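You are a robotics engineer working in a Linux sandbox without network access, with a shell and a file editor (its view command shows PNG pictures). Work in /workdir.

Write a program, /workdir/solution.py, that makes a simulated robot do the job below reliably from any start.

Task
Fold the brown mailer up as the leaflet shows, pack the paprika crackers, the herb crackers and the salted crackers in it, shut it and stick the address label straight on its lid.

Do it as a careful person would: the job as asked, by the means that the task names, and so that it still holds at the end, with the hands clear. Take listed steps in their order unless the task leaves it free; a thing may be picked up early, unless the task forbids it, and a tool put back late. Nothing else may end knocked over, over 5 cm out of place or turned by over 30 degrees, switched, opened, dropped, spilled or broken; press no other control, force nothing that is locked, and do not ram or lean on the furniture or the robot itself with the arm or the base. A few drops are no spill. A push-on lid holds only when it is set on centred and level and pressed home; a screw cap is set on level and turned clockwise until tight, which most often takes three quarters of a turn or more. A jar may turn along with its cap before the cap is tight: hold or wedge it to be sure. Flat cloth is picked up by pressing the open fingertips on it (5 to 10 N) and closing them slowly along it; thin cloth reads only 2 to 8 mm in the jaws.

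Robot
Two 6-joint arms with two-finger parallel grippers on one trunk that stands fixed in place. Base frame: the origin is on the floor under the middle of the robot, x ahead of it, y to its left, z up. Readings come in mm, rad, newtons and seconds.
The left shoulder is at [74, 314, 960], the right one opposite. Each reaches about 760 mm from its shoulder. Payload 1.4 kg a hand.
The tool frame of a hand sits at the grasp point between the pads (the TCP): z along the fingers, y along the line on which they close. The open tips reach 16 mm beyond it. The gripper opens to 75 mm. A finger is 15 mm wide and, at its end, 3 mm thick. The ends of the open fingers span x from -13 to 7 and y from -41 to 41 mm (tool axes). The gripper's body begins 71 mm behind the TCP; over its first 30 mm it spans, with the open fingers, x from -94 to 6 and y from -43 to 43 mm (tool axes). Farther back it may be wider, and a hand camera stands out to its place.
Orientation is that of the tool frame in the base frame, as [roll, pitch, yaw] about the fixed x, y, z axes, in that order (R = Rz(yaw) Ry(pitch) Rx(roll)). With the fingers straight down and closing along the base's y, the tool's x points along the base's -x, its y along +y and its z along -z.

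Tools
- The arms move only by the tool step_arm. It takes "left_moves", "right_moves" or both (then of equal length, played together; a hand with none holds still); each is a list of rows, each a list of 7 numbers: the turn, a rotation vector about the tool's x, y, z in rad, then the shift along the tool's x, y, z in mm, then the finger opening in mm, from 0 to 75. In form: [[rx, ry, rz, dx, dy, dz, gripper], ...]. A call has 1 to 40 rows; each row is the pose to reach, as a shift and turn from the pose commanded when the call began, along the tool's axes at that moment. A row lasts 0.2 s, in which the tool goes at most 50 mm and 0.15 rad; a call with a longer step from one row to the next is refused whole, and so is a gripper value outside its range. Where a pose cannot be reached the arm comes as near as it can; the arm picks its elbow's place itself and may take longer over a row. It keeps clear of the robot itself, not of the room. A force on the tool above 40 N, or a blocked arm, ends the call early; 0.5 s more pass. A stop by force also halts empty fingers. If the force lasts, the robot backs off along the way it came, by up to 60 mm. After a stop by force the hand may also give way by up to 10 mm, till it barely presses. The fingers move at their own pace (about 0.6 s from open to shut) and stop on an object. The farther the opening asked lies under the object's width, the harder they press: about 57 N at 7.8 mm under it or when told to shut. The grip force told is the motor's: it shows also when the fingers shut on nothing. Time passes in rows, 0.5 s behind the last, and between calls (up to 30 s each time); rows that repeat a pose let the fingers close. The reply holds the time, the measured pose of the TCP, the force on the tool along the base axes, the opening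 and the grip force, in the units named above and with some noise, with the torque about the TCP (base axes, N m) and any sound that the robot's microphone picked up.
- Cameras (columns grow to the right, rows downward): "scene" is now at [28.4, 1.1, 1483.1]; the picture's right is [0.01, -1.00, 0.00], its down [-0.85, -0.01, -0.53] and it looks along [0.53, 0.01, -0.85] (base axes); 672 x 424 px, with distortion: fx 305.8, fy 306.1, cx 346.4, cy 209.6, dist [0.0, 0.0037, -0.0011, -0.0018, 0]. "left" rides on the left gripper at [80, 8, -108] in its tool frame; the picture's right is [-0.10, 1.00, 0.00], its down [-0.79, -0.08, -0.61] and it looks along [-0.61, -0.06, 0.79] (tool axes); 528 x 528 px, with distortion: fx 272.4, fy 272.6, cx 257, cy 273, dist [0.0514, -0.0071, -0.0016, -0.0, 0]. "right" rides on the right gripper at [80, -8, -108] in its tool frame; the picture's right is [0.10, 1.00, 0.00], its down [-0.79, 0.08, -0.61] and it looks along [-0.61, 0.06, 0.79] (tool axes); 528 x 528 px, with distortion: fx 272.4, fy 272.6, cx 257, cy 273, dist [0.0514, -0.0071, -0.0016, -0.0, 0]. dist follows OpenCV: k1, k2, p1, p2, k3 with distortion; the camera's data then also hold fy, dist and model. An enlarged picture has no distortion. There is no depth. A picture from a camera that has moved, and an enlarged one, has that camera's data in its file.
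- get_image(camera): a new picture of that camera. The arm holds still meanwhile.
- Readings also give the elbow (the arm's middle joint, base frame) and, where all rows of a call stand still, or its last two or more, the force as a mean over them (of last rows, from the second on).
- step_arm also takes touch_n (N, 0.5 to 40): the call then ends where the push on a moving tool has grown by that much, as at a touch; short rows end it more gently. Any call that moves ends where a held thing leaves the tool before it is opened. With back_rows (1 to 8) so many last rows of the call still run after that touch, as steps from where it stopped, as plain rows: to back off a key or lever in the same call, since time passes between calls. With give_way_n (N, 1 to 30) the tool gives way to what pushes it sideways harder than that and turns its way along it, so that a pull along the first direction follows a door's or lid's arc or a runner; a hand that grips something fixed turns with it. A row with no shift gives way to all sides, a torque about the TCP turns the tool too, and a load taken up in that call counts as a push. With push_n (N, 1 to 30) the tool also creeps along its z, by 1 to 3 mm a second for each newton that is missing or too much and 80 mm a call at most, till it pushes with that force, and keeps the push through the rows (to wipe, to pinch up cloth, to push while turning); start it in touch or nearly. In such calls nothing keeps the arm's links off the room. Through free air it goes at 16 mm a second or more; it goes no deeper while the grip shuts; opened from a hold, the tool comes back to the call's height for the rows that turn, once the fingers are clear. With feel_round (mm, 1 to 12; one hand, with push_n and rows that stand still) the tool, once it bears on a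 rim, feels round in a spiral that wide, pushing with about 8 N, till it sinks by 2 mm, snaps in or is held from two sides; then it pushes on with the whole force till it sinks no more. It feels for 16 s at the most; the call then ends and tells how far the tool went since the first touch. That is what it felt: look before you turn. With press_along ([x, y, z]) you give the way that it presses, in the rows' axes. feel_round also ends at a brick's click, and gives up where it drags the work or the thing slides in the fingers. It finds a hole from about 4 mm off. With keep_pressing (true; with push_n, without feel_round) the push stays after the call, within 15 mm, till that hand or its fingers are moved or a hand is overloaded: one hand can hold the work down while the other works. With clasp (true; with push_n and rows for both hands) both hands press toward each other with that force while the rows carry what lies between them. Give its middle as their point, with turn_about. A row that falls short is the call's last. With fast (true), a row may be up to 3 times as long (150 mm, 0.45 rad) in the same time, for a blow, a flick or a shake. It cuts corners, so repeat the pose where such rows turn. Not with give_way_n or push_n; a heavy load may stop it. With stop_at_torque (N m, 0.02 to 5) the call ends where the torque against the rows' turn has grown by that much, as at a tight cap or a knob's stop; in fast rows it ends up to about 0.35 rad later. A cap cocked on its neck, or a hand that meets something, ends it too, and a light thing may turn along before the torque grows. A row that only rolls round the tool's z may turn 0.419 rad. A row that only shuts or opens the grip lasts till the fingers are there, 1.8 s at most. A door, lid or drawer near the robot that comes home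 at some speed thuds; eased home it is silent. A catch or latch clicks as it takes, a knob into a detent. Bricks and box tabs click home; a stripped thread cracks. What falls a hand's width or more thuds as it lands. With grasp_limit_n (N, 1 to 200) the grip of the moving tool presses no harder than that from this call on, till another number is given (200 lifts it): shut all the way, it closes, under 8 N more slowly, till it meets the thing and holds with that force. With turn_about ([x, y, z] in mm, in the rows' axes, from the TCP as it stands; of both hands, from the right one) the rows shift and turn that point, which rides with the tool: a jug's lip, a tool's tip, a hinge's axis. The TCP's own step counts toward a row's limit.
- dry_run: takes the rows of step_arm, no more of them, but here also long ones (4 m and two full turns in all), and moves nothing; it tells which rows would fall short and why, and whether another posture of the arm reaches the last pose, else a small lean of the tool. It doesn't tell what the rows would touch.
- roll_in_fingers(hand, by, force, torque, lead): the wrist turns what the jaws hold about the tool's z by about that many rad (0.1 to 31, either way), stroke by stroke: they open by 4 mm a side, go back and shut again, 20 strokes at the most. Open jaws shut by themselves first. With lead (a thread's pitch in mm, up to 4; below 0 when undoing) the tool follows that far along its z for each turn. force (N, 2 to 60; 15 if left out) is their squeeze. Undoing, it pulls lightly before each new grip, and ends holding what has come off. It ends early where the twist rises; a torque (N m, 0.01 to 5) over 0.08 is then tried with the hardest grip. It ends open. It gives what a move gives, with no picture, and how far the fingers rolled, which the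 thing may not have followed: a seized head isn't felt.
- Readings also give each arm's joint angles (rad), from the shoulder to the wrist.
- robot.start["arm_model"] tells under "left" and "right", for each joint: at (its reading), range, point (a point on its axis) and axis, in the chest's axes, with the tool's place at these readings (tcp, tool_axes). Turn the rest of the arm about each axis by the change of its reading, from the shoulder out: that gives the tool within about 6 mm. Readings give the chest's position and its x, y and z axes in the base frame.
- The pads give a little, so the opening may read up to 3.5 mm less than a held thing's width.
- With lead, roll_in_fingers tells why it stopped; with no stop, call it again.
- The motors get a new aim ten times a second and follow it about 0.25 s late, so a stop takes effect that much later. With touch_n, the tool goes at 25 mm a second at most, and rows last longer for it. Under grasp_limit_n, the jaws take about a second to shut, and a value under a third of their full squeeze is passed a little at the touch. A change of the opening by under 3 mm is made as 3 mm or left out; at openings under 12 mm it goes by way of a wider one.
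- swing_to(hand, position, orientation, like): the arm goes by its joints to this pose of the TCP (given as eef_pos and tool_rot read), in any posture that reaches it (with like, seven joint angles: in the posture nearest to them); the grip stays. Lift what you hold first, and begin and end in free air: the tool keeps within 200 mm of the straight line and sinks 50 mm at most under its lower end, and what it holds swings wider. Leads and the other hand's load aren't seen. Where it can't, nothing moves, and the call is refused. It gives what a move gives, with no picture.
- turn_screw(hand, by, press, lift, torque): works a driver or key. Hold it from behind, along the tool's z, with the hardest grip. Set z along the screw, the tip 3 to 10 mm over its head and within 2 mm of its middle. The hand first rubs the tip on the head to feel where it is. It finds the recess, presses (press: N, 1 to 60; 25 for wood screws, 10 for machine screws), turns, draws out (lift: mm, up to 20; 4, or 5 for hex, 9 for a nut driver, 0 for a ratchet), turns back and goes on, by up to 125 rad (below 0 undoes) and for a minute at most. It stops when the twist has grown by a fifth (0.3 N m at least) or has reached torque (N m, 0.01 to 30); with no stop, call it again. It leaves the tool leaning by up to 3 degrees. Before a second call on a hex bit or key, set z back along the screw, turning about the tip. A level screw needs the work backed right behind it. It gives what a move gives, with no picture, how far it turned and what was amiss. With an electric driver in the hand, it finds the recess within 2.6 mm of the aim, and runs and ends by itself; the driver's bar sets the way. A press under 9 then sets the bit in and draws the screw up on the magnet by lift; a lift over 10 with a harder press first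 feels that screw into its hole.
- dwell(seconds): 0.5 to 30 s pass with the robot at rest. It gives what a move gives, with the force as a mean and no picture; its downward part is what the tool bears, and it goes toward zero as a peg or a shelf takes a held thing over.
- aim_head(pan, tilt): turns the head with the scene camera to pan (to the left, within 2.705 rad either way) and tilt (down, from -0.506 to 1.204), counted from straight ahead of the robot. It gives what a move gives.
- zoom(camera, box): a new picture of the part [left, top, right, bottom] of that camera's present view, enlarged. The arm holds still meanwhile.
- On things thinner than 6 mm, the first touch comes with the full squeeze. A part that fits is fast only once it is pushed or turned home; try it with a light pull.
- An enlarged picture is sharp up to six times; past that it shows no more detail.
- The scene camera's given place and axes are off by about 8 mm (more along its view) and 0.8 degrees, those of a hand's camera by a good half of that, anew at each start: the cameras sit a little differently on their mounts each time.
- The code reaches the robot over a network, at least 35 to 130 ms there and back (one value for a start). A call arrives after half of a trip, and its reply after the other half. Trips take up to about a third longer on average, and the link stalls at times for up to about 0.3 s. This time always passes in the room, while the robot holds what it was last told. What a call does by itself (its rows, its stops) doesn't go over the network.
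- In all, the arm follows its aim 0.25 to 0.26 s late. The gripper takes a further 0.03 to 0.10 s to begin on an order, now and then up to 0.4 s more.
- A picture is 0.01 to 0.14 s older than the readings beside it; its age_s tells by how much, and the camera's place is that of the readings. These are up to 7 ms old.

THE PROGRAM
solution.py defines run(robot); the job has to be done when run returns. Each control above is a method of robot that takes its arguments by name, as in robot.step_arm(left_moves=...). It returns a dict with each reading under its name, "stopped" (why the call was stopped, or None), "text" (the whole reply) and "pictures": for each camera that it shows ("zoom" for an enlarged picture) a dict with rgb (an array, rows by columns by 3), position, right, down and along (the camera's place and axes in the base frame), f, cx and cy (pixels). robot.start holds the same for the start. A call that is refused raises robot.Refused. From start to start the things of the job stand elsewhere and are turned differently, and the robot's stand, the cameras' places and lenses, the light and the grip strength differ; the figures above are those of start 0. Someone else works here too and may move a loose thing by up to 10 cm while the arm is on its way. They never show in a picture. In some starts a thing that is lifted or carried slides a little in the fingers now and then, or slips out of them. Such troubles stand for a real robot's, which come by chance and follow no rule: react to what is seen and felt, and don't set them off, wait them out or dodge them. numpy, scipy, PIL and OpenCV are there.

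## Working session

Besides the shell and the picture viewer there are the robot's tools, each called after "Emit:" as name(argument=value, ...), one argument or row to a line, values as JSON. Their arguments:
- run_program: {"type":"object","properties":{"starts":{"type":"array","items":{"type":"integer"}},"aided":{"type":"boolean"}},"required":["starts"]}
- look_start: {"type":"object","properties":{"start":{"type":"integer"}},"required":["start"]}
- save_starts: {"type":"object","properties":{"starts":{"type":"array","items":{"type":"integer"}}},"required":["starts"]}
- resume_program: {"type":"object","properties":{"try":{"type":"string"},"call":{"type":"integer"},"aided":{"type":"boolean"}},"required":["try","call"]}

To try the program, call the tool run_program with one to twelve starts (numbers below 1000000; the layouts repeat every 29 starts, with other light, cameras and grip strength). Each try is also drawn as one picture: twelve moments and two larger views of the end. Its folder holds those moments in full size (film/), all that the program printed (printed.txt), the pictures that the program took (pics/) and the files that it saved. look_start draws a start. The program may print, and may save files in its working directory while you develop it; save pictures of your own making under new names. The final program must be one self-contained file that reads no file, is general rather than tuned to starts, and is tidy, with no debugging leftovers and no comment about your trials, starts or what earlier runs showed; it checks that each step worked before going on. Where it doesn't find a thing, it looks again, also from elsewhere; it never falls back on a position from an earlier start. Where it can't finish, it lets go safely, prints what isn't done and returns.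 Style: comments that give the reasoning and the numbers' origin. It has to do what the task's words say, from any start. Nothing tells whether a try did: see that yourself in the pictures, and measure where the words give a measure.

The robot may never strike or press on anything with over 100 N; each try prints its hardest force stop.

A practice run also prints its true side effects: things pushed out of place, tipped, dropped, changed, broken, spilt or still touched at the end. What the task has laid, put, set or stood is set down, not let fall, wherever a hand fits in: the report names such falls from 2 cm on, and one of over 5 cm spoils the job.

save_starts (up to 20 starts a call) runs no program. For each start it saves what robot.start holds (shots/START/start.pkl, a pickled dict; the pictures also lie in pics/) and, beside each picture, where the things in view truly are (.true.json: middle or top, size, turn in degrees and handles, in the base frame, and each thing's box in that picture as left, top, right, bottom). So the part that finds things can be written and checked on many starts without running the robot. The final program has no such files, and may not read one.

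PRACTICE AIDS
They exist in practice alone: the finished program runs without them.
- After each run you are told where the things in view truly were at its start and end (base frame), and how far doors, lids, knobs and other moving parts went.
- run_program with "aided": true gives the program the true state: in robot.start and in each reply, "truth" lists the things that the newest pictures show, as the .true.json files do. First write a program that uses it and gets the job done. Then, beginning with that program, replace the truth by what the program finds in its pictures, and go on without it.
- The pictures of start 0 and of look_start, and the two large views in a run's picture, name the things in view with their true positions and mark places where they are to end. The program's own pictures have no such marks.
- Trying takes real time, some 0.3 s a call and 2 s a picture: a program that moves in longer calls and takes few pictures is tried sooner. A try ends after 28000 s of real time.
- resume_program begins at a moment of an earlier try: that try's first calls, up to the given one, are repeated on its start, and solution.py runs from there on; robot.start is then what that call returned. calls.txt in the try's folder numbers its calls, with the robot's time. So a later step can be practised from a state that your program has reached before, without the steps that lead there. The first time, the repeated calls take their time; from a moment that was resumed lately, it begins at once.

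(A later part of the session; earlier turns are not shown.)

```bash
cd /workdir; cat m/f_plan.py m/g_walls.py
```

```text
# ------------------------------------------------------------------ planning

class Rehearsal:
    """Stands in for the job while some work is run through: it moves nothing and notes the poses."""

    def __init__(self, job):
        self.angles, self.holds = dict(job.angles), dict(job.holds)
        self.aims = {hand: job.aim(hand) for hand in SIDE if job.holds[hand]}
        self.moments = [dict(self.aims)]
        self.edge_line = -OVERHANG_AT * X, Y

    def aim(self, hand):
        return loaded(self.aims[hand])

    def move(self, hand, way=None):
        self.aims[hand] = at(opening=40)
        if way:
            self.go({hand: [way]})
        else:
            del self.aims[hand]

    def go(self, ways, *pace, **options):
        for k in range(max(len(way) for way in ways.values())):
            for hand, way in ways.items():
                self.aims[hand] = filled(way[min(k, len(way) - 1)], self.aims[hand])
            noted = self.moments[-1]
            if any(hand not in noted or norm(way.P - noted[hand].P) + 60 * norm(way.R - noted[hand].R).max() > 12
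                   for hand, way in self.aims.items()):
                self.moments.append(dict(self.aims))

    def release(self):
        self.aims, self.holds = {}, dict.fromkeys(SIDE)

    def look(self, *doubtful):
        """There is nothing to see in a rehearsal."""

    def expect_grip(self, hand, *limits):
        """Nor is there anything to feel."""


def shortfall(value, wanted):
    return np.maximum(0, wanted - value) ** 2


def best_place(job, work, places=None):
    """The place for the mailer at which work(job) has the most reach and room, and what is still lacking there."""
    rehearsal = Rehearsal(job)
    work(rehearsal)
    if places is not None:
        return cheapest(job, rehearsal, places)

    def on_table(where):
        return where[where[:, 0] - WALL_X * cos(where[:, 2]) - SIDE_Y * np.abs(sin(where[:, 2])) > job.edge_x]
    places = grid(np.arange(300, 481, 20), job.place[1] + np.arange(-120, 121, 20), np.arange(-50, 51, 10))
    rough = cheapest(job, rehearsal, on_table(places))[0]
    return cheapest(job, rehearsal, on_table(np.vstack([rough + grid((-10, 0, 10), (-10, 0, 10), (-5, 0, 5)), job.place])))


def cheapest(job, rehearsal, places):
    def in_room(points, where):
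        return np.c_[where[:, :2], np.full(len(where), job.table_z)][:, None] + points @ transposed(rot(Z, where[:, 2]))

    # The card has to stay 15 mm from other things, also on its way.
    cost = 0.05 * norm(places[:, :2] - job.place[:2]) + 0.2 * np.abs(places[:, 2] - job.place[2])
    for share, angles in ((0.35, job.angles), (0.7, job.angles), (1, job.angles), (1, rehearsal.angles)):
        card = in_room(card_points(angles, ['base'])[::4], job.place + share * (places - job.place))
        gap = np.min([block_gap(card, block).min(1) for block in job.things.values()], 0)
        cost += 2 * shortfall(gap, 15 * share) + 1000 * (gap < 0)
    # Joints should stay 0.3 rad from their limits.
    moments, joints = rehearsal.moments, {}
    used = {hand: np.array([hand in moment for moment in moments]) for hand in SIDE}
    ways = {hand: [moment[hand] for moment in moments if hand in moment] for hand in SIDE if used[hand].any()}
    kept = np.argsort(cost)[:600]
    places, cost = places[kept], cost[kept]
    for hand, way in ways.items():
        joints[hand], room = job.arms[hand].solve(in_room(np.array([w.P for w in way]), places),
                                                  rot(Z, places[:, 2])[:, None] @ np.array([w.R for w in way]))
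        cost += 3000 * shortfall(room.min(1), 0.3) + 3000 * shortfall(room.min(1), 0.1)
    # The arms' clearance is dear to compute, so the places are taken in the order of their cost so far.
    best = None, np.inf
    for batch in np.array_split(np.argsort(cost), len(cost) // 25 + 1):
        if cost[batch[0]] >= best[1]:
            break
        balls = {hand: job.arms[hand].balls(joints[hand][batch], [w.opening for w in way]) for hand, way in ways.items()}
        total = cost[batch] + sum(0.5 * shortfall(job.room_gap(b, table=False).min(1), 22) for b in balls.values())
        both = used['left'] & used['right']
        if both.any():
            total += 0.3 * shortfall(arms_gap(*(balls[hand][:, both[used[hand]]] for hand in SIDE)).min(1), 15)
        best = min(best, (places[batch[total.argmin()]], total.min()), key=lambda pair: pair[1])
    return best


def route(job, hand, stations):
    """Waypoints through (fingertip point, card points) stations that keep the hand clear and turn it little."""
    leans = leaning(*(grid(range(40, 181, 20), (25, 40, 52), range(-180, 180, 20)) * [SIDE[hand], 1, 1]).T)
    turn = np.degrees(np.arccos(np.clip((leans.reshape(-1, 9) @ leans.reshape(-1, 9).T - 1) / 2, -1, 1)))
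    total, came_from = np.zeros(len(leans)), []
    for P, card in stations:
        q, room = job.arms[hand].solve(job.origin + job.axes @ P, job.axes @ leans)
        gap = np.full(len(leans), -50.0)
        gap[room > 0.12] = job.clearance(hand, q[room > 0.12], 0, card[norm(card - P) < 150])
        onward = total[:, None] + turn ** 2 / 100 + turn / 10
        came_from.append(onward.argmin(0))
        total = onward.min(0) + shortfall(gap, 12)
    chosen = [total.argmin()]
    for before in came_from[:0:-1]:
        chosen.insert(0, before[chosen[0]])
    return [at(P, leans[k], 0) for (P, _), k in zip(stations, chosen)]


# ------------------------------------------------------------------ grips

OVERHANG_AT = 45.0  # the table's edge lies this far in front of the base's middle when the blank is see-sawed


def wall_axes(end, angle):
    """Crease point, direction up the wall and inward normal of the front (-1) or the back (1) wall."""
    return (np.array([end * WALL_X, 0, CARD / 2]), np.array([end * cos(angle), 0, sin(angle)]),
            np.array([-end * sin(angle), 0, cos(angle)]))


def wall_grip(hand, end, angle, y=45, lean=30, height=30):
    """Over a wall's top edge, the hand leaning to its own side."""
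    s = SIDE[hand]
    crease, up, inward = wall_axes(end, angle)
    return at(crease + s * y * Y + height * up, frame(-cos(lean) * up - s * sin(lean) * Y, s * inward), 0)


def lid_grip(hand, panel, angles, up, y, slant, off=0):
    """On the lid or one of its flaps, `up` from the lid's crease; the fingers slant from that direction to the side."""
    s = SIDE[hand]
    R, t = folded({'back': 90, **angles})[panel]
    return at(R @ [LID_X + up, s * y, off] + t, frame(R @ [-cos(slant), -s * sin(slant), 0], -s * R[:, 2]), 0)


def take(job, hand, way, panel, opening=36, back=50, limits=()):
    """Come along the fingers' line with open jaws and grip a panel."""
    job.move(hand, drawn_back(way, back, opening))
    job.go({hand: [opened(way, opening)] + [way] * 3}, 15)
    job.expect_grip(hand, *limits)
    job.holds[hand] = panel


def let_go(job, hand, opening=30, back=50):
    way = job.aim(hand)
    job.go({hand: [way] + [opened(way, opening)] * 2 + [drawn_back(way, back, opening)]}, 20)
    job.holds[hand] = None


def bear(job, hand, newtons=10):
    """The mailer weighs 0.6 N; it only stays put while a hand bears down on it."""
    job.go({hand: pressing(None, newtons)})


def bring(job, work):
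    """Carry the mailer, by the hand that holds it, to where some work goes best."""
    place = best_place(job, work)[0]
    if np.abs(place - job.place).max() > 1:
        job.carry(next(hand for hand in SIDE if job.holds[hand]), place)


def bring_and(job, work):
    bring(job, work)
    work(job)


def take_front(job, hand):
    job.look('front')
    crease, up, _ = wall_axes(-1, job.angles['front'])
    way = wall_grip(hand, -1, 82)  # nearly upright: a hand in line with the leaning wall would come too near the trunk
    take(job, hand, shifted(way, (45 * up - 45 * wall_axes(-1, 82)[1]) * X), 'front', 44)
    job.go({hand: [wall_grip(hand, -1, 85)]}, 10)
    job.angles['front'] = 85


def hold_front(job, hand):
    """Have this hand hold the front wall, taking over from the other one if need be."""
    def take_over(job):
        let_go(job, other(hand))
        job.move(other(hand))
        take_front(job, hand)
    if 'front' not in job.holds.values():
        job.release()
        lack = {h: best_place(job, lambda job: take_front(job, h), job.place[None])[1] for h in SIDE}
        take_front(job, hand if lack[hand] < lack[other(hand)] + 100 else other(hand))
    if not job.holds[hand]:
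        bring_and(job, take_over)


# ------------------------------------------------------------------ front and back walls

def wing_grip(hand, back, droop, slant=75):
    """On a lid wing with the back wall at an angle; `droop` keeps the hand's body above the card's plane."""
    return lid_grip(hand, hand + ' wing', {'back': back, hand + ' wing': droop}, 56, 100, slant)


def push_out(job, hand):
    """No finger gets under flat card, so both hands push the blank by its side flaps till it overhangs the table."""
    def behind(x, z, force=(0, 0, 0)):
        return {h: [at([x, s * 188, z], rot(Y, -12) @ DOWN, 0, force)] for h, s in SIDE.items()}
    x = max(job.edge_x + OVERHANG_AT, 292)  # any nearer, and the trunk is in the way
    if job.place[0] < x + 8:
        return
    places = grid(x, job.place[1] + np.array([-0.2, 0, 0.2]) * (job.place[0] - x), np.arange(-12, 13, 4))
    place = best_place(job, lambda job: grip_blank(job, hand), places)[0]
    for h, ways in behind(70, 50).items():
        job.move(h, ways[0])
    job.expect_unmoved()
    job.go(behind(70, 12))
    job.go(behind(70, 1, -2 * Z), 3)
    job.go(behind(60, 1, (-1.5, 0, -2)), 4)
    job.place = place
    job.go(behind(60, 1, (-1.5, 0, -2)), 12)
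    job.go(behind(68, 15))
    job.go(behind(75, 60))


def grip_blank(job, hand):
    """One hand see-saws the overhang, which lifts the lid's end; the other grips a wing there."""
    helper, s = other(hand), SIDE[hand]
    point, axis = job.edge_line
    finger = at([-98, -s * 30, CARD], rot(Y, 22) @ rot(X, s * 15) @ rot(Z, s * 90) @ DOWN, 0)

    def seesaw(by):
        return at(turned(finger, rot(axis, -by), point).P, force=-1.2 * Z)
    grip = turned(wing_grip(hand, 0, 28), rot(axis, -22), point)
    job.move(hand, drawn_back(grip, 60, 60))
    job.move(helper, shifted(finger, 40 * Z))
    job.go({helper: [shifted(finger, 8 * Z)]}, 15)
    job.go({helper: [finger, seesaw(11), seesaw(21)]}, 5)
    job.go({hand: [opened(grip, 60)] + [grip] * 3}, 20)
    job.expect_grip(hand)
    job.holds[hand] = hand + ' wing'
    job.go({helper: [at(seesaw(15).P + 15 * Z), shifted(finger, 60 * Z)]}, 20)


def dangling(way, pitch):
    """With the blank's front edge on the table and its far end lifted."""
    return turned(way, rot(Y, -pitch), -114 * X)


def lid_fork(hand, back, droop, force=1.4, opening=24, up=66, y=70):
    """Open jaws round the lid's edge: they push it without fighting the crease's own path."""
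    crease, along, inward = wall_axes(1, back)
    P = crease + (LID_X - WALL_X + up) * along + SIDE[hand] * y * Y + (opening - CARD) / 2 * inward
    slant = 75 - 0.3 * max(0, back - 90)  # past upright, the wrist needs the fingers to point more downward
    return at(P, wing_grip(hand, back, droop, slant).R, opening, force * inward)


def crease_back(job, hand):
    """The helper presses the base down while the wing is raised, and the back wall's crease gives way."""
    helper, s = other(hand), SIDE[hand]
    finger = at([0, -s * 25, 3], rot(Y, -18) @ rot(X, s * 25) @ rot(Z, s * 90) @ DOWN, 0)
    job.go({hand: [dangling(wing_grip(hand, 0, 28), 15)]})
    job.move(helper, shifted(finger, 80 * Z))
    job.go({helper: [shifted(finger, 38 * Z)]}, 15)
    job.go({helper: [at(dangling(finger, pitch).P, force=-f * Z)
                     for pitch, f in ((12, 1), (8, 3), (4, 4), (0, 5), (0, 9), (0, 13))],
            hand: [loaded(dangling(wing_grip(hand, back, 28), pitch), f * wall_axes(1, back)[2], -0.08 * f * Y)
                   for pitch, back, f in ((15, 0, 0), (10, 10, 1), (5, 21, 1), (0, 33, 1))]}, 10)
    job.angles.update({'back': 24, 'lid': 8, hand + ' wing': 28})
    job.look()
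    job.holds[hand] = None
    job.go({hand: [lid_fork(hand, 36, 22, y=88), lid_fork(hand, 38, 18)]}, 12)
    job.go({hand: [lid_fork(hand, 60, 14), lid_fork(hand, 90, 8), lid_fork(hand, 65, 15, 0.5), lid_fork(hand, 42, 22, 0)]})
    job.angles.update({'back': 44, 'lid': 2, hand + ' wing': 8})
    job.go({helper: [job.aim(helper), shifted(finger, 20 * Z)]})


def overfold_back(job, hand):
    """The lid sweeps over the base, so the helper holds the side flap down instead."""
    helper, s = other(hand), SIDE[hand]
    flap = at([-12, -s * 178, 3], rot(X, s * 22) @ rot(Z, s * 90) @ DOWN, 64)
    job.move(helper, shifted(flap, 25 * Z))
    job.go({helper: [shifted(flap, 8 * Z)]})
    job.go({helper: pressing(flap.P, 15)}, 4)
    job.go({hand: [lid_fork(hand, *way, up=76) for way in ((65, 15, 0.7), (90, 5), (115, -3), (141, -8))]})
    job.go({hand: [lid_fork(hand, 115, -3, 0.7), lid_fork(hand, 90, 8, 0.3), lid_fork(hand, 61, 20, 0, 36, y=105)]})
    job.go({helper: [flap, shifted(flap, 50 * Z)], hand: [drawn_back(job.aim(hand), 55)]}, 20)
    job.angles.update({'back': 61, 'lid': 0})


def raise_back(job):
    job.release()
    job.park()
    job.look_afresh()
    hand = job.lead = 'left' if job.place[1] < 0 else 'right'  # the far hand has more room at the lid
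    if job.angles['back'] < 15:
        push_out(job, hand)
        job.look()
        if job.place[0] > max(job.edge_x + OVERHANG_AT, 292) + 15:
            raise Trouble('the blank does not overhang the table')
        grip_blank(job, hand)
        job.carry(hand, best_place(job, lambda job: (crease_back(job, hand), overfold_back(job, hand)))[0],
                  dangling(wing_grip(hand, 0, 28), 15))
        crease_back(job, hand)
    else:
        fork = lid_fork(hand, job.angles['back'], 22, 0, 44)
        fork = shifted(fork, -20 * wall_axes(1, job.angles['back'])[2])
        job.move(hand, drawn_back(fork, 90))
        job.go({hand: [fork]}, 20)
    overfold_back(job, hand)
    job.look('back')


def front_grip(hand, front, pitch=0):
    return turned(wall_grip(hand, -1, front, 60, 38), rot(Y, pitch), WALL_X * X)


def lift_front(job, hand):
    """Pushing the creased back wall down by its wing tips the base up, and the other hand can grip the front wall."""
    helper, back = other(hand), job.angles['back']
    job.go({hand: [loaded(wing_grip(hand, *way), -Z) for way in ((45, 25), (back - 39, 28))]})
    job.pitch, job.angles['back'] = 33, back - 6
    # The hand stands at 20 degrees to the flat wall, as its wrist cannot turn further.
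    take(job, helper, shifted(front_grip(helper, 20, 36), -12 * wall_axes(-1, 56)[2]), 'front', 56, 60)
    let_go(job, hand, 24, 70)
    job.move(hand)
    job.go({helper: [loaded(front_grip(helper, *way), moment=0.2 * Y) for way in ((30, 30), (45, 20), (62, 10), (80, 0))]},
           20)
    job.pitch = 0
    job.angles.update(front=80, back=back)


def overfold_front(job, hand):
    job.go({hand: [loaded(front_grip(hand, front), -2.5 * Z, 0.2 * Y) for front in np.linspace(90, 134, 5)]})
    job.go({hand: [front_grip(hand, front) for front in (120, 105, 85)]})
    job.angles['front'] = 85


def raise_front(job):
    hand = job.lead
    if job.angles['front'] < 25:
        job.release()
        take(job, hand, wing_grip(hand, job.angles['back'], 20), hand + ' wing', back=60)
        bring_and(job, lambda job: lift_front(job, hand))
    else:
        hold_front(job, other(hand))
    bring_and(job, lambda job: overfold_front(job, other(hand)))
```

```bash
cd /workdir; cat m/h_sides.py m/k_job.py
```

```text
# ------------------------------------------------------------------ ears and side walls

def push_ear(job, hand, ear):
    """A fingertip sweeps the ear to 155 degrees, from where it springs back to about 78."""
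    s, x = SIDE[hand], 74.5 if 'back' in ear else -74.5
    flat = ['base', ear] + [f'{h} {part}' for h in SIDE for part in ('outer', 'top', 'inner')
                            if job.angles[h + ' outer'] < 10]

    def station(angle, behind=5, aside=(0, 0, 0)):
        angles = {**job.angles, ear: angle}
        R, t = folded(angles)[ear]
        P = np.maximum(R @ [x, s * 133, -behind] + t, [-np.inf, -np.inf, 15]) + aside
        return P, np.vstack([card_points(angles, flat), (COVER[ear] + 10 * Z) @ R.T + t])
    ways = route(job, hand, [station(0, 26, (0, s * 40, 40)), station(0, 24)]
                 + [station(angle) for angle in (0, 25, 50, 75, 100, 120, 140, 155, 130, 100)]
                 + [station(85, 18), station(85, 18, (0, s * 30, 30))])
    job.move(hand, ways[0])
    job.go({hand: ways[1:10]}, 12)
    job.go({hand: ways[10:]}, 20)
    job.angles[ear] = 76


def fold_ears(job, hand):
    def typical_poses(job):
        for x, y, z, toward, tilt, spin in ((80, 173, 60, 80, 40, 10), (75, 133, 20, 80, 45, 10), (35, 70, 25, 135, 55, 25),
                                            (-70, 133, 20, 120, 55, -80), (-30, 65, 20, 85, 55, -90)):
            job.move(hand, at([x, s * y, z], leaning(s * toward, tilt, s * spin), 0))
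    s, ears = SIDE[hand], (hand + ' back ear', hand + ' front ear')
    hold_front(job, other(hand))
    bring(job, typical_poses)
    bear(job, other(hand))
    for ear in ears:
        job.look(*ears)
        if job.angles[ear] < EAR_IN:
            push_ear(job, hand, ear)
    job.move(hand)
    job.look(*ears)


def flap_point(s, angle, behind=3):
    """Just outside a side flap that stands at this angle, 102 mm from its crease."""
    return np.array([0, s * (SIDE_Y + 102 * cos(angle) + behind * sin(angle)),
                     CARD / 2 + 102 * sin(angle) - behind * cos(angle)])


def lift_flap(job, hand):
    """The holder rolls the mailer so that a fingertip gets under the side flap, which then creases it."""
    s, holder = SIDE[hand], other(hand)
    job.look()
    level, R = job.aim(holder), rot(X, -s * 48) @ rot(Y, -15) @ DOWN
    job.move(hand, at([0, s * 250, 80], R, 0))
    job.go({holder: [turned(level, rot(X, s * 11), -s * 110 * Y)]})
    job.go({hand: [at([0, s * y, z]) for y, z in ((242, 45), (232, 9), (198, 9))]}, 15)
    job.go({hand: [at(flap_point(s, angle, 5)) for angle in (15, 25, 35)],
            holder: [level, at(force=-3 * Z), at(force=-6 * Z)]}, 20)
    job.go({hand: [at(flap_point(s, angle, 5)) for angle in (45, 60, 75, 90, 98)]}, 15)
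    job.go({hand: [at(flap_point(s, angle, 5)) for angle in (85, 70, 55, 42)] + [at([0, s * 220, 85])]}, 25)
    job.angles[hand + ' outer'] = 42


def raise_flap(job, hand):
    hold_front(job, other(hand))
    bring_and(job, lambda job: lift_flap(job, hand))
    job.move(hand)
    job.look(hand + ' outer')


def straddle(s, P, tilt, opening, force=(0, 0, 0), lean=30):
    """Jaws across a side wall, the inner fingertip at P."""
    R = rot(X, -s * tilt) @ rot(Y, -lean) @ DOWN
    return at(P + R[:, 1] * s * opening / 2 - 5 * X, R, opening, force)


def inner_point(s, angle, x=0):
    """On the inner wall, as it rolls over the top of the upright outer one."""
    return np.array([x, s * (96 - 45 * sin(angle) + 3 * cos(angle)), 60 + 45 * cos(angle) + 3 * sin(angle)])


def inward_and_down(s, angle):
    return -2.5 * np.array([0, s * cos(angle), sin(angle)])


def stand_flap_up(job, hand, ahead=0):
    """Push the flap upright; the jaws open on the way, for the outer finger will back the wall."""
    s, start = SIDE[hand], job.angles[hand + ' outer'] - 12

    def push(angle, tilt, opening):
        return straddle(s, flap_point(s, angle), tilt, opening, lean=15 + min(angle, 90) / 6)
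    job.move(hand, drawn_back(push(start, 48, 0), 50))
    job.go({hand: [push(start, 48, 0)]}, 20)
    job.go({hand: [shifted(push(angle, tilt, opening), -X * min(ahead, angle - 30)) for angle, tilt, opening in (
        (50, 40, 0), (62, 35, 14), (70, 35, 28), (78, 35, 42), (86, 35, 56), (92, 35, 56))]}, 15)


def fold_inner_down(job, hand):
    """The inner finger takes the inner wall down while the outer one holds the outer wall against it."""
    s = SIDE[hand]
    job.go({hand: [straddle(s, np.array([0, s * y, z]), tilt, (outside - y) / cos(tilt), -2 * Z) for y, z, tilt, outside in (
        (54, 46, 8, 106), (59, 36, 5, 104), (65, 26, 2, 102), (69, 22, 0, 102), (73, 20, 0, 102), (77, 19, 0, 102))]}, 5)


def seat(job, hand):
    """Squeeze the double wall flat, then drag the inner wall down by friction till its tabs click into the base."""
    s = SIDE[hand]

    def pinch(z, opening, newtons=0):
        return at([-5, s * 94, z], None, opening, -newtons * Z)
    job.go({hand: [pinch(15, 0)] * 6 + [pinch(17, 7)] * 4})
    job.go({hand: [pinch(13, 7, 12)] * 3 + [pinch(10, 7, 16)] * 4}, 3)
    job.go({hand: [pinch(14, 7)] * 2 + [pinch(14, 14)] * 2 + [pinch(14, 36)] * 2 + [pinch(85, 36)]})
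    job.angles.update({hand + ' ' + part: 90 for part in ('outer', 'top', 'inner', 'front ear', 'back ear')},
                      front=87, back=87)
    # The wall's top still slopes; pressing on it sends the tabs right home.
    top = np.array([-10, s * 93, 59])
    job.go({hand: [at(top + 21 * Z, rot(Y, -15) @ rot(Z, s * 45) @ DOWN, 0), at(top + 9 * Z)]})
    job.go({hand: pressing(top, 16) + [at(force=-16 * Z)]}, 3)
    job.go({hand: [at(top + 3 * Z)] * 2 + [at(top + 40 * Z)]}, 15)


def pull_lid_upright(job, hand):
    """Hold the lid, and with it the back wall upright and the base down."""
    back = job.angles['back']
    grip = wall_grip(hand, 1, back, 72, 62, 105)
    grip = grip._replace(R=rot(Y, min(0, back - 78)) @ grip.R)  # the hand cannot lean back as far as the lid does
    take(job, hand, grip, 'lid', 70, 90)
    foot = (grip.P - 105 * wall_axes(1, max(back, 78))[1]) * [1, 0, 1]
    job.go({hand: [loaded(shifted(turned(grip, rot(Y, share * (max(back, 78) - 91)), foot), wall_axes(1, 0)[0] - foot), -f * Z)
                   for share, f in ((0.3, 2), (0.6, 4), (1, 6), (1, 8))]}, 5)
    job.angles['back'] = 87
    job.look()


def roll_first_side(job, hand):
    """The front wall still leans, and its ear lies under the inner wall's way; so the free finger pushes it upright."""
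    s = SIDE[hand]

    def twist(angle, x, second, heading, push=0):
        first, second = inner_point(s, angle, x), np.multiply(second, [1, s, 1])
        y, z = unit(second - first), np.multiply(heading, [1, s, 1])
        opening = min(75, norm(second - first))
        return at(first + y * opening / 2, frame(z - y * (y @ z), s * y), opening, inward_and_down(s, angle) + push * X)
    pull_lid_upright(job, other(hand))
    stand_flap_up(job, hand, 28)
    job.go({hand: [twist(15, -35, (-70, 142, 72), (0.5, -0.5, -0.7)), twist(30, -35, (-95, 110, 72), (0.5, -0.4, -0.7)),
                   twist(50, -35, (-103, 84, 68), (0.4, -0.3, -0.8)), twist(75, -35, (-103, 72, 46), (0.4, -0.25, -0.8))]},
           10)
    job.go({hand: [twist(75, -18, (-52, 78, 46), (0.5, -0.25, -0.8), 2.5), twist(88, -18, (-52, 78, 43), (0.5, -0.2, -0.8), 2.5),
                   twist(100, -18, (-52, 78, 40), (0.5, -0.1, -0.9), 2.5)]}, 6)
    job.go({hand: [twist(100, -22, (-72, 84, 42), (0.5, -0.1, -0.9)), twist(100, -22, (-68, 108, 42), (0.5, -0.1, -0.9)),
                   twist(100, -18, (-36, 121, 42), (0.5, -0.15, -0.85)), twist(100, -5, (-5, 110, 45), (0.5, -0.15, -0.85))]},
           12)
    fold_inner_down(job, hand)
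    seat(job, hand)


def take_side(job, hand):
    take(job, hand, at([-8, SIDE[hand] * 95, 28], rot(Y, -25) @ DOWN, 0), 'side', 40, 60, (6.5, 13))


def roll_second_side(job, hand):
    s = SIDE[hand]
    bear(job, other(hand))
    job.look(hand + ' outer')
    stand_flap_up(job, hand)
    job.go({hand: [straddle(s, inner_point(s, angle), 35 - angle / 4, 56, inward_and_down(s, angle))
                   for angle in (15, 30, 45, 60, 75, 90, 100)]}, 10)
    fold_inner_down(job, hand)
    seat(job, hand)


def roll_side(job):
    """Roll one more side wall over; the first is the one that has more room."""
    todo = [hand for hand in SIDE if not job.rolled(hand)]
    job.heard = ''
    if len(todo) == 2:
        if 'front' not in job.holds.values():
            hold_front(job, job.lead)
        holder = 'left' if job.holds['left'] else 'right'

        def work(job, hand):
            let_go(job, holder)
            job.move(holder)
            job.look('back', hand + ' outer')
            roll_first_side(job, hand)
        plans = {hand: best_place(job, lambda job: work(job, hand)) for hand in SIDE}
        hand = min(SIDE, key=lambda hand: plans[hand][1])
        job.carry(holder, plans[hand][0])
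        work(job, hand)
    else:
        hand = todo[0]
        if job.holds[other(hand)] != 'side':
            if job.holds[other(hand)]:
                job.release()
            take_side(job, other(hand))
        if job.holds[hand]:
            let_go(job, hand, 60, 80)
            job.move(hand)
        bring_and(job, lambda job: roll_second_side(job, hand))
    job.clicked[hand] = 'click' in job.heard
    job.look(hand + ' outer', hand + ' top')


# ------------------------------------------------------------------ the job

BOXES = ('paprika', 'herb', 'salted')
EAR_IN = 58.0  # an ear that rests this far in is swept the rest of the way by its side wall
HEAD_TILT = 1.03  # rad; shows the table from its edge to the leaflet


class Job(Hands):
    """The hands, and what the cameras have told about the room and the mailer."""

    def __init__(self, robot):
        super().__init__(robot)
        self.scene = None  # the scene camera's whole picture, as last taken
        self.scene_shift, self.scene_turn, self.eyes = np.zeros(3), np.eye(3), None  # calibrated
        self.lead = 'left'
        self.clicked, self.packed, self.labelled = dict.fromkeys(SIDE, False), {}, False

    def corrected(self, picture):
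        view = View(picture)
        view.P, view.R = view.P + self.scene_shift, self.scene_turn @ view.R
        return view

    def overview(self):
        self.scene = self.corrected(self.robot.get_image(camera='scene')['pictures']['scene'])
        return self.scene

    def zoom_on(self, points, margin=0):
        """An enlarged scene picture that shows these points of the room."""
        pixels = self.scene.project(np.vstack([points + shift for shift in grid((-margin, margin), (-margin, margin), 0)]))
        size = self.scene.size
        half = size * np.clip((np.ptp(pixels, axis=0) / size).max(), 1 / 6, 1) / 2  # beyond six times there is no more detail
        middle = np.clip((pixels.min(0) + pixels.max(0)) / 2, half, size - half)
        return self.corrected(self.robot.zoom(camera='scene', box=np.r_[middle - half, middle + half].tolist())['pictures']['zoom'])

    def find_blank(self):
        for pan in (0, 0.35, -0.35):
            self.robot.aim_head(pan=pan, tilt=HEAD_TILT)
            place = find_blank(self.overview(), self.table_z)
            if place is not None:
                return place
        raise Trouble('the flat mailer is not to be seen')

    def survey(self):
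        """Find everything, and calibrate the arms and cameras on the blank."""
        for hand in sorted(SIDE, key=lambda hand: -SIDE[hand] * self.reply[hand + '_eef_pos'][1]):
            self.swing(hand, park_joints(SIDE[hand]))
        self.scene_shift, self.scene_turn = np.zeros(3), np.eye(3)
        self.place = self.find_blank()
        self.find_things()
        before = self.zoom_on(self.card() @ self.axes.T + self.origin, 35)
        mounts = {hand: camera_mount(self.robot.start, hand) for hand in SIDE}
        shots, drags = {hand: [] for hand in SIDE}, {hand: [] for hand in SIDE}
        for hand in SIDE:
            for q in viewpoints(self, hand, View(self.robot.start['pictures'][hand]), mounts[hand], 11):
                rows = self.transit_rows(hand, self.waypoint(hand, q, 75))
                self.play({hand: rows + rows[-1:]})
                shots[hand].append(View(self.robot.get_image(camera=hand)['pictures'][hand]))
                drags[hand].append(rows[-1].drag)
            self.move(hand)
        if norm(find_blank(self.overview(), self.table_z) - self.place) > 8:
            raise Trouble('the blank was moved during the calibration')
        fit = Calibration(self.place, mounts, before, shots, {hand: np.array(drags[hand]) for hand in SIDE})
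        if not fit.solve():
            raise Trouble('the calibration does not fit')
        self.scene_shift, self.scene_turn, self.place, self.table_z = fit.room(fit.x)
        self.eyes = {hand: fit.arm(hand, fit.x)[4:] for hand in SIDE}
        for hand, arm in self.arms.items():
            arm.offset, arm.sag, arm.shift, arm.tilt = fit.arm(hand, fit.x)[:4]
            arm.rest_at(arm.row.command, arm.row.opening)
        self.overview()
        self.find_things()

    def find_things(self):
        """The table's edge, and the obstacles on it. The leaflet stands at least 50 mm behind the blank."""
        self.edge_x = find_table_edge(self.scene, self.table_z)
        if self.edge_x is None:
            raise Trouble("the table's edge is not to be seen")
        behind = (self.card() @ self.axes.T + self.origin)[:, 0].max() + 45
        self.things['leaflet'] = Block(np.array([behind + 100, self.place[1], self.table_z + 150]), np.eye(3),
                                       np.array([100, 240, 150]))
        self.locate_tray()
        self.locate_feeder(find_feeder(self.scene, self.table_z, self.edge_x))

    def locate_tray(self):
        place = find_tray(self.scene, self.table_z, self.edge_x)
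        if place is not None:
            self.things['tray'] = Block(np.array([*place[:2], self.table_z + TRAY[2] / 2]), rot(Z, place[2]), TRAY / 2)

    def locate_feeder(self, label):
        if label is not None:
            axes, length = rot(Z, label[2]), LABEL[0] / 2 + FEEDER_BEHIND + FEEDER[0] / 2
            centre = np.array([*label[:2], self.table_z + FEEDER[2] / 2]) + axes[:, 0] * (length - LABEL[0]) / 2
            self.things['feeder'] = Block(centre, axes, np.array([length, *FEEDER[1:]]) / 2)

    def look(self, *doubtful):
        """Update the mailer's place and folds; the doubtful folds are searched over their whole range."""
        raise NotImplementedError

    def look_afresh(self):
        """With both hands parked: the mailer may be anywhere."""
        self.look(*self.angles)

    def expect_unmoved(self):
        place = self.place
        self.look()
        if np.abs(self.place - place).max() > 6:
            raise Trouble('the mailer has been moved')

    def expect_grip(self, hand, low=1.3, high=4.5):
        if not low < self.width(hand) < high:
            raise Trouble(f'the {hand} hand has not got what it should hold')

    def rolled(self, hand):
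        return self.clicked[hand] and self.angles[hand + ' outer'] > 80

    def find_box(self, name):
        """x, y, height of the underside and turn of a cracker box: on the tray, else anywhere on the table."""
        tray = self.things.get('tray')
        areas = [(tray.centre[:2], (170, 170))] if tray else []
        areas += [((self.edge_x + x, y), (150, 170)) for x in (120, 360) for y in (300, 60, 540, -180)]
        for middle, half in areas:
            view = self.zoom_on(np.r_[middle, self.table_z][None], max(half))
            place = find_crackers(view, name, self.table_z + TRAY[2], self.edge_x, middle=middle, half=half)
            if place is not None:
                on_tray = tray and block_gap(np.r_[place[:2], tray.centre[2]], tray) < 0
                return np.array([*place[:2], self.table_z + (TRAY[2] - CRACKERS[2] if on_tray else 0), place[2]])
        raise Trouble(f'the {name} crackers are not to be seen')

    def hand_view(self, hand):
        view = View(self.robot.get_image(camera=hand)['pictures'][hand])
        P, R = self.arms[hand].pose(self.true_joints(hand))
        view.P, view.R = P + R @ self.eyes[hand][0], R @ self.eyes[hand][1]
        return view

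    def find_box_below(self, name, box):
        """The box again, from the hand that hovers over it."""
        place = find_crackers(self.hand_view(PACKER), name, box[2] + CRACKERS[2], self.edge_x, middle=box, half=(80, 80))
        return None if place is None else np.array([*place[:2], box[2], place[2]])

    def check_packed(self):
        self.look()

    def find_label(self):
        rough = find_feeder(self.overview(), self.table_z, self.edge_x)
        if rough is not None:
            height = self.table_z + FEEDER[2]
            view = self.zoom_on(np.r_[rough[:2], height][None], 70)
            place, share = fit_rectangle(view, view.logs().mean(-1), rough, LABEL, height)
            if share > 0.6:
                self.locate_feeder(place)
                return place
        raise Trouble('the label is not to be seen')

    def release(self):
        for hand in SIDE:
            if self.holds[hand]:
                let_go(self, hand, 40, 70)
                self.move(hand)

    def recover(self):
        """Let go of the card, back both hands off along their fingers, park them and look at what there is."""
        for hand, arm in self.arms.items():
            if arm.burden or np.abs(arm.row.q - park_joints(arm.side)).max() < 0.1:
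                continue
            try:
                let_go(self, hand, min(75, max(arm.row.opening, self.width(hand) + 24)), 60)
            except Trouble:
                self.holds[hand] = None
        self.pitch = 0
        self.park()
        self.look_afresh()

    def next_step(self):
        """The first step of the leaflet that is not done: its name and the work."""
        a, loose = self.angles, [hand for hand in SIDE if not self.rolled(hand)]
        steps = [('survey the table', self.eyes, lambda job: job.survey()),
                 ('raise the back wall', self.eyes and a['back'] > 50, raise_back),
                 ('raise the front wall', a['front'] > 50, raise_front)]
        steps += [(f'fold the {hand} ears in', hand not in loose or min(a[hand + ' front ear'], a[hand + ' back ear']) > EAR_IN,
                   lambda job, hand=hand: fold_ears(job, hand)) for hand in (self.lead, other(self.lead))]
        steps += [(f'raise the {hand} side', a[hand + ' outer'] > 22, lambda job, hand=hand: raise_flap(job, hand)) for hand in SIDE]
        steps += [('roll the first side wall over', len(loose) < 2, roll_side), ('roll the second side wall over', not loose, roll_side)]
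        steps += [(f'pack cracker box {k + 1}', len(self.packed) > k, pack_one) for k in range(len(BOXES))]
        steps += [("fold the lid's flaps", a['lid'] > 80 or (min(a['left wing'], a['right wing']) > 82 and a['tuck'] > 42), prepare_lid),
                  ('shut the lid', a['lid'] > 80, shut), ('stick the label on', self.labelled, put_label_on)]
        return [(name, work) for name, done, work in steps if not done]


def work_through(job, tries=4):
    tried = {}
    while job.next_step():
        name, work = job.next_step()[0]
        tried[name] = tried.get(name, 0) + 1
        if tried[name] > tries:
            break
        try:
            work(job)
        except Trouble as trouble:
            print(f'{name}: {trouble}')
            try:
                job.recover()
            except Trouble as trouble:
                print(f'backing off: {trouble}')
    job.release()
    job.park()


def run(robot):
    job = Job(robot)
    work_through(job)
    undone = [name for name, _ in job.next_step()]
    print('Not done: ' + ', '.join(undone) if undone else 'The mailer is packed, shut and labelled.')
```

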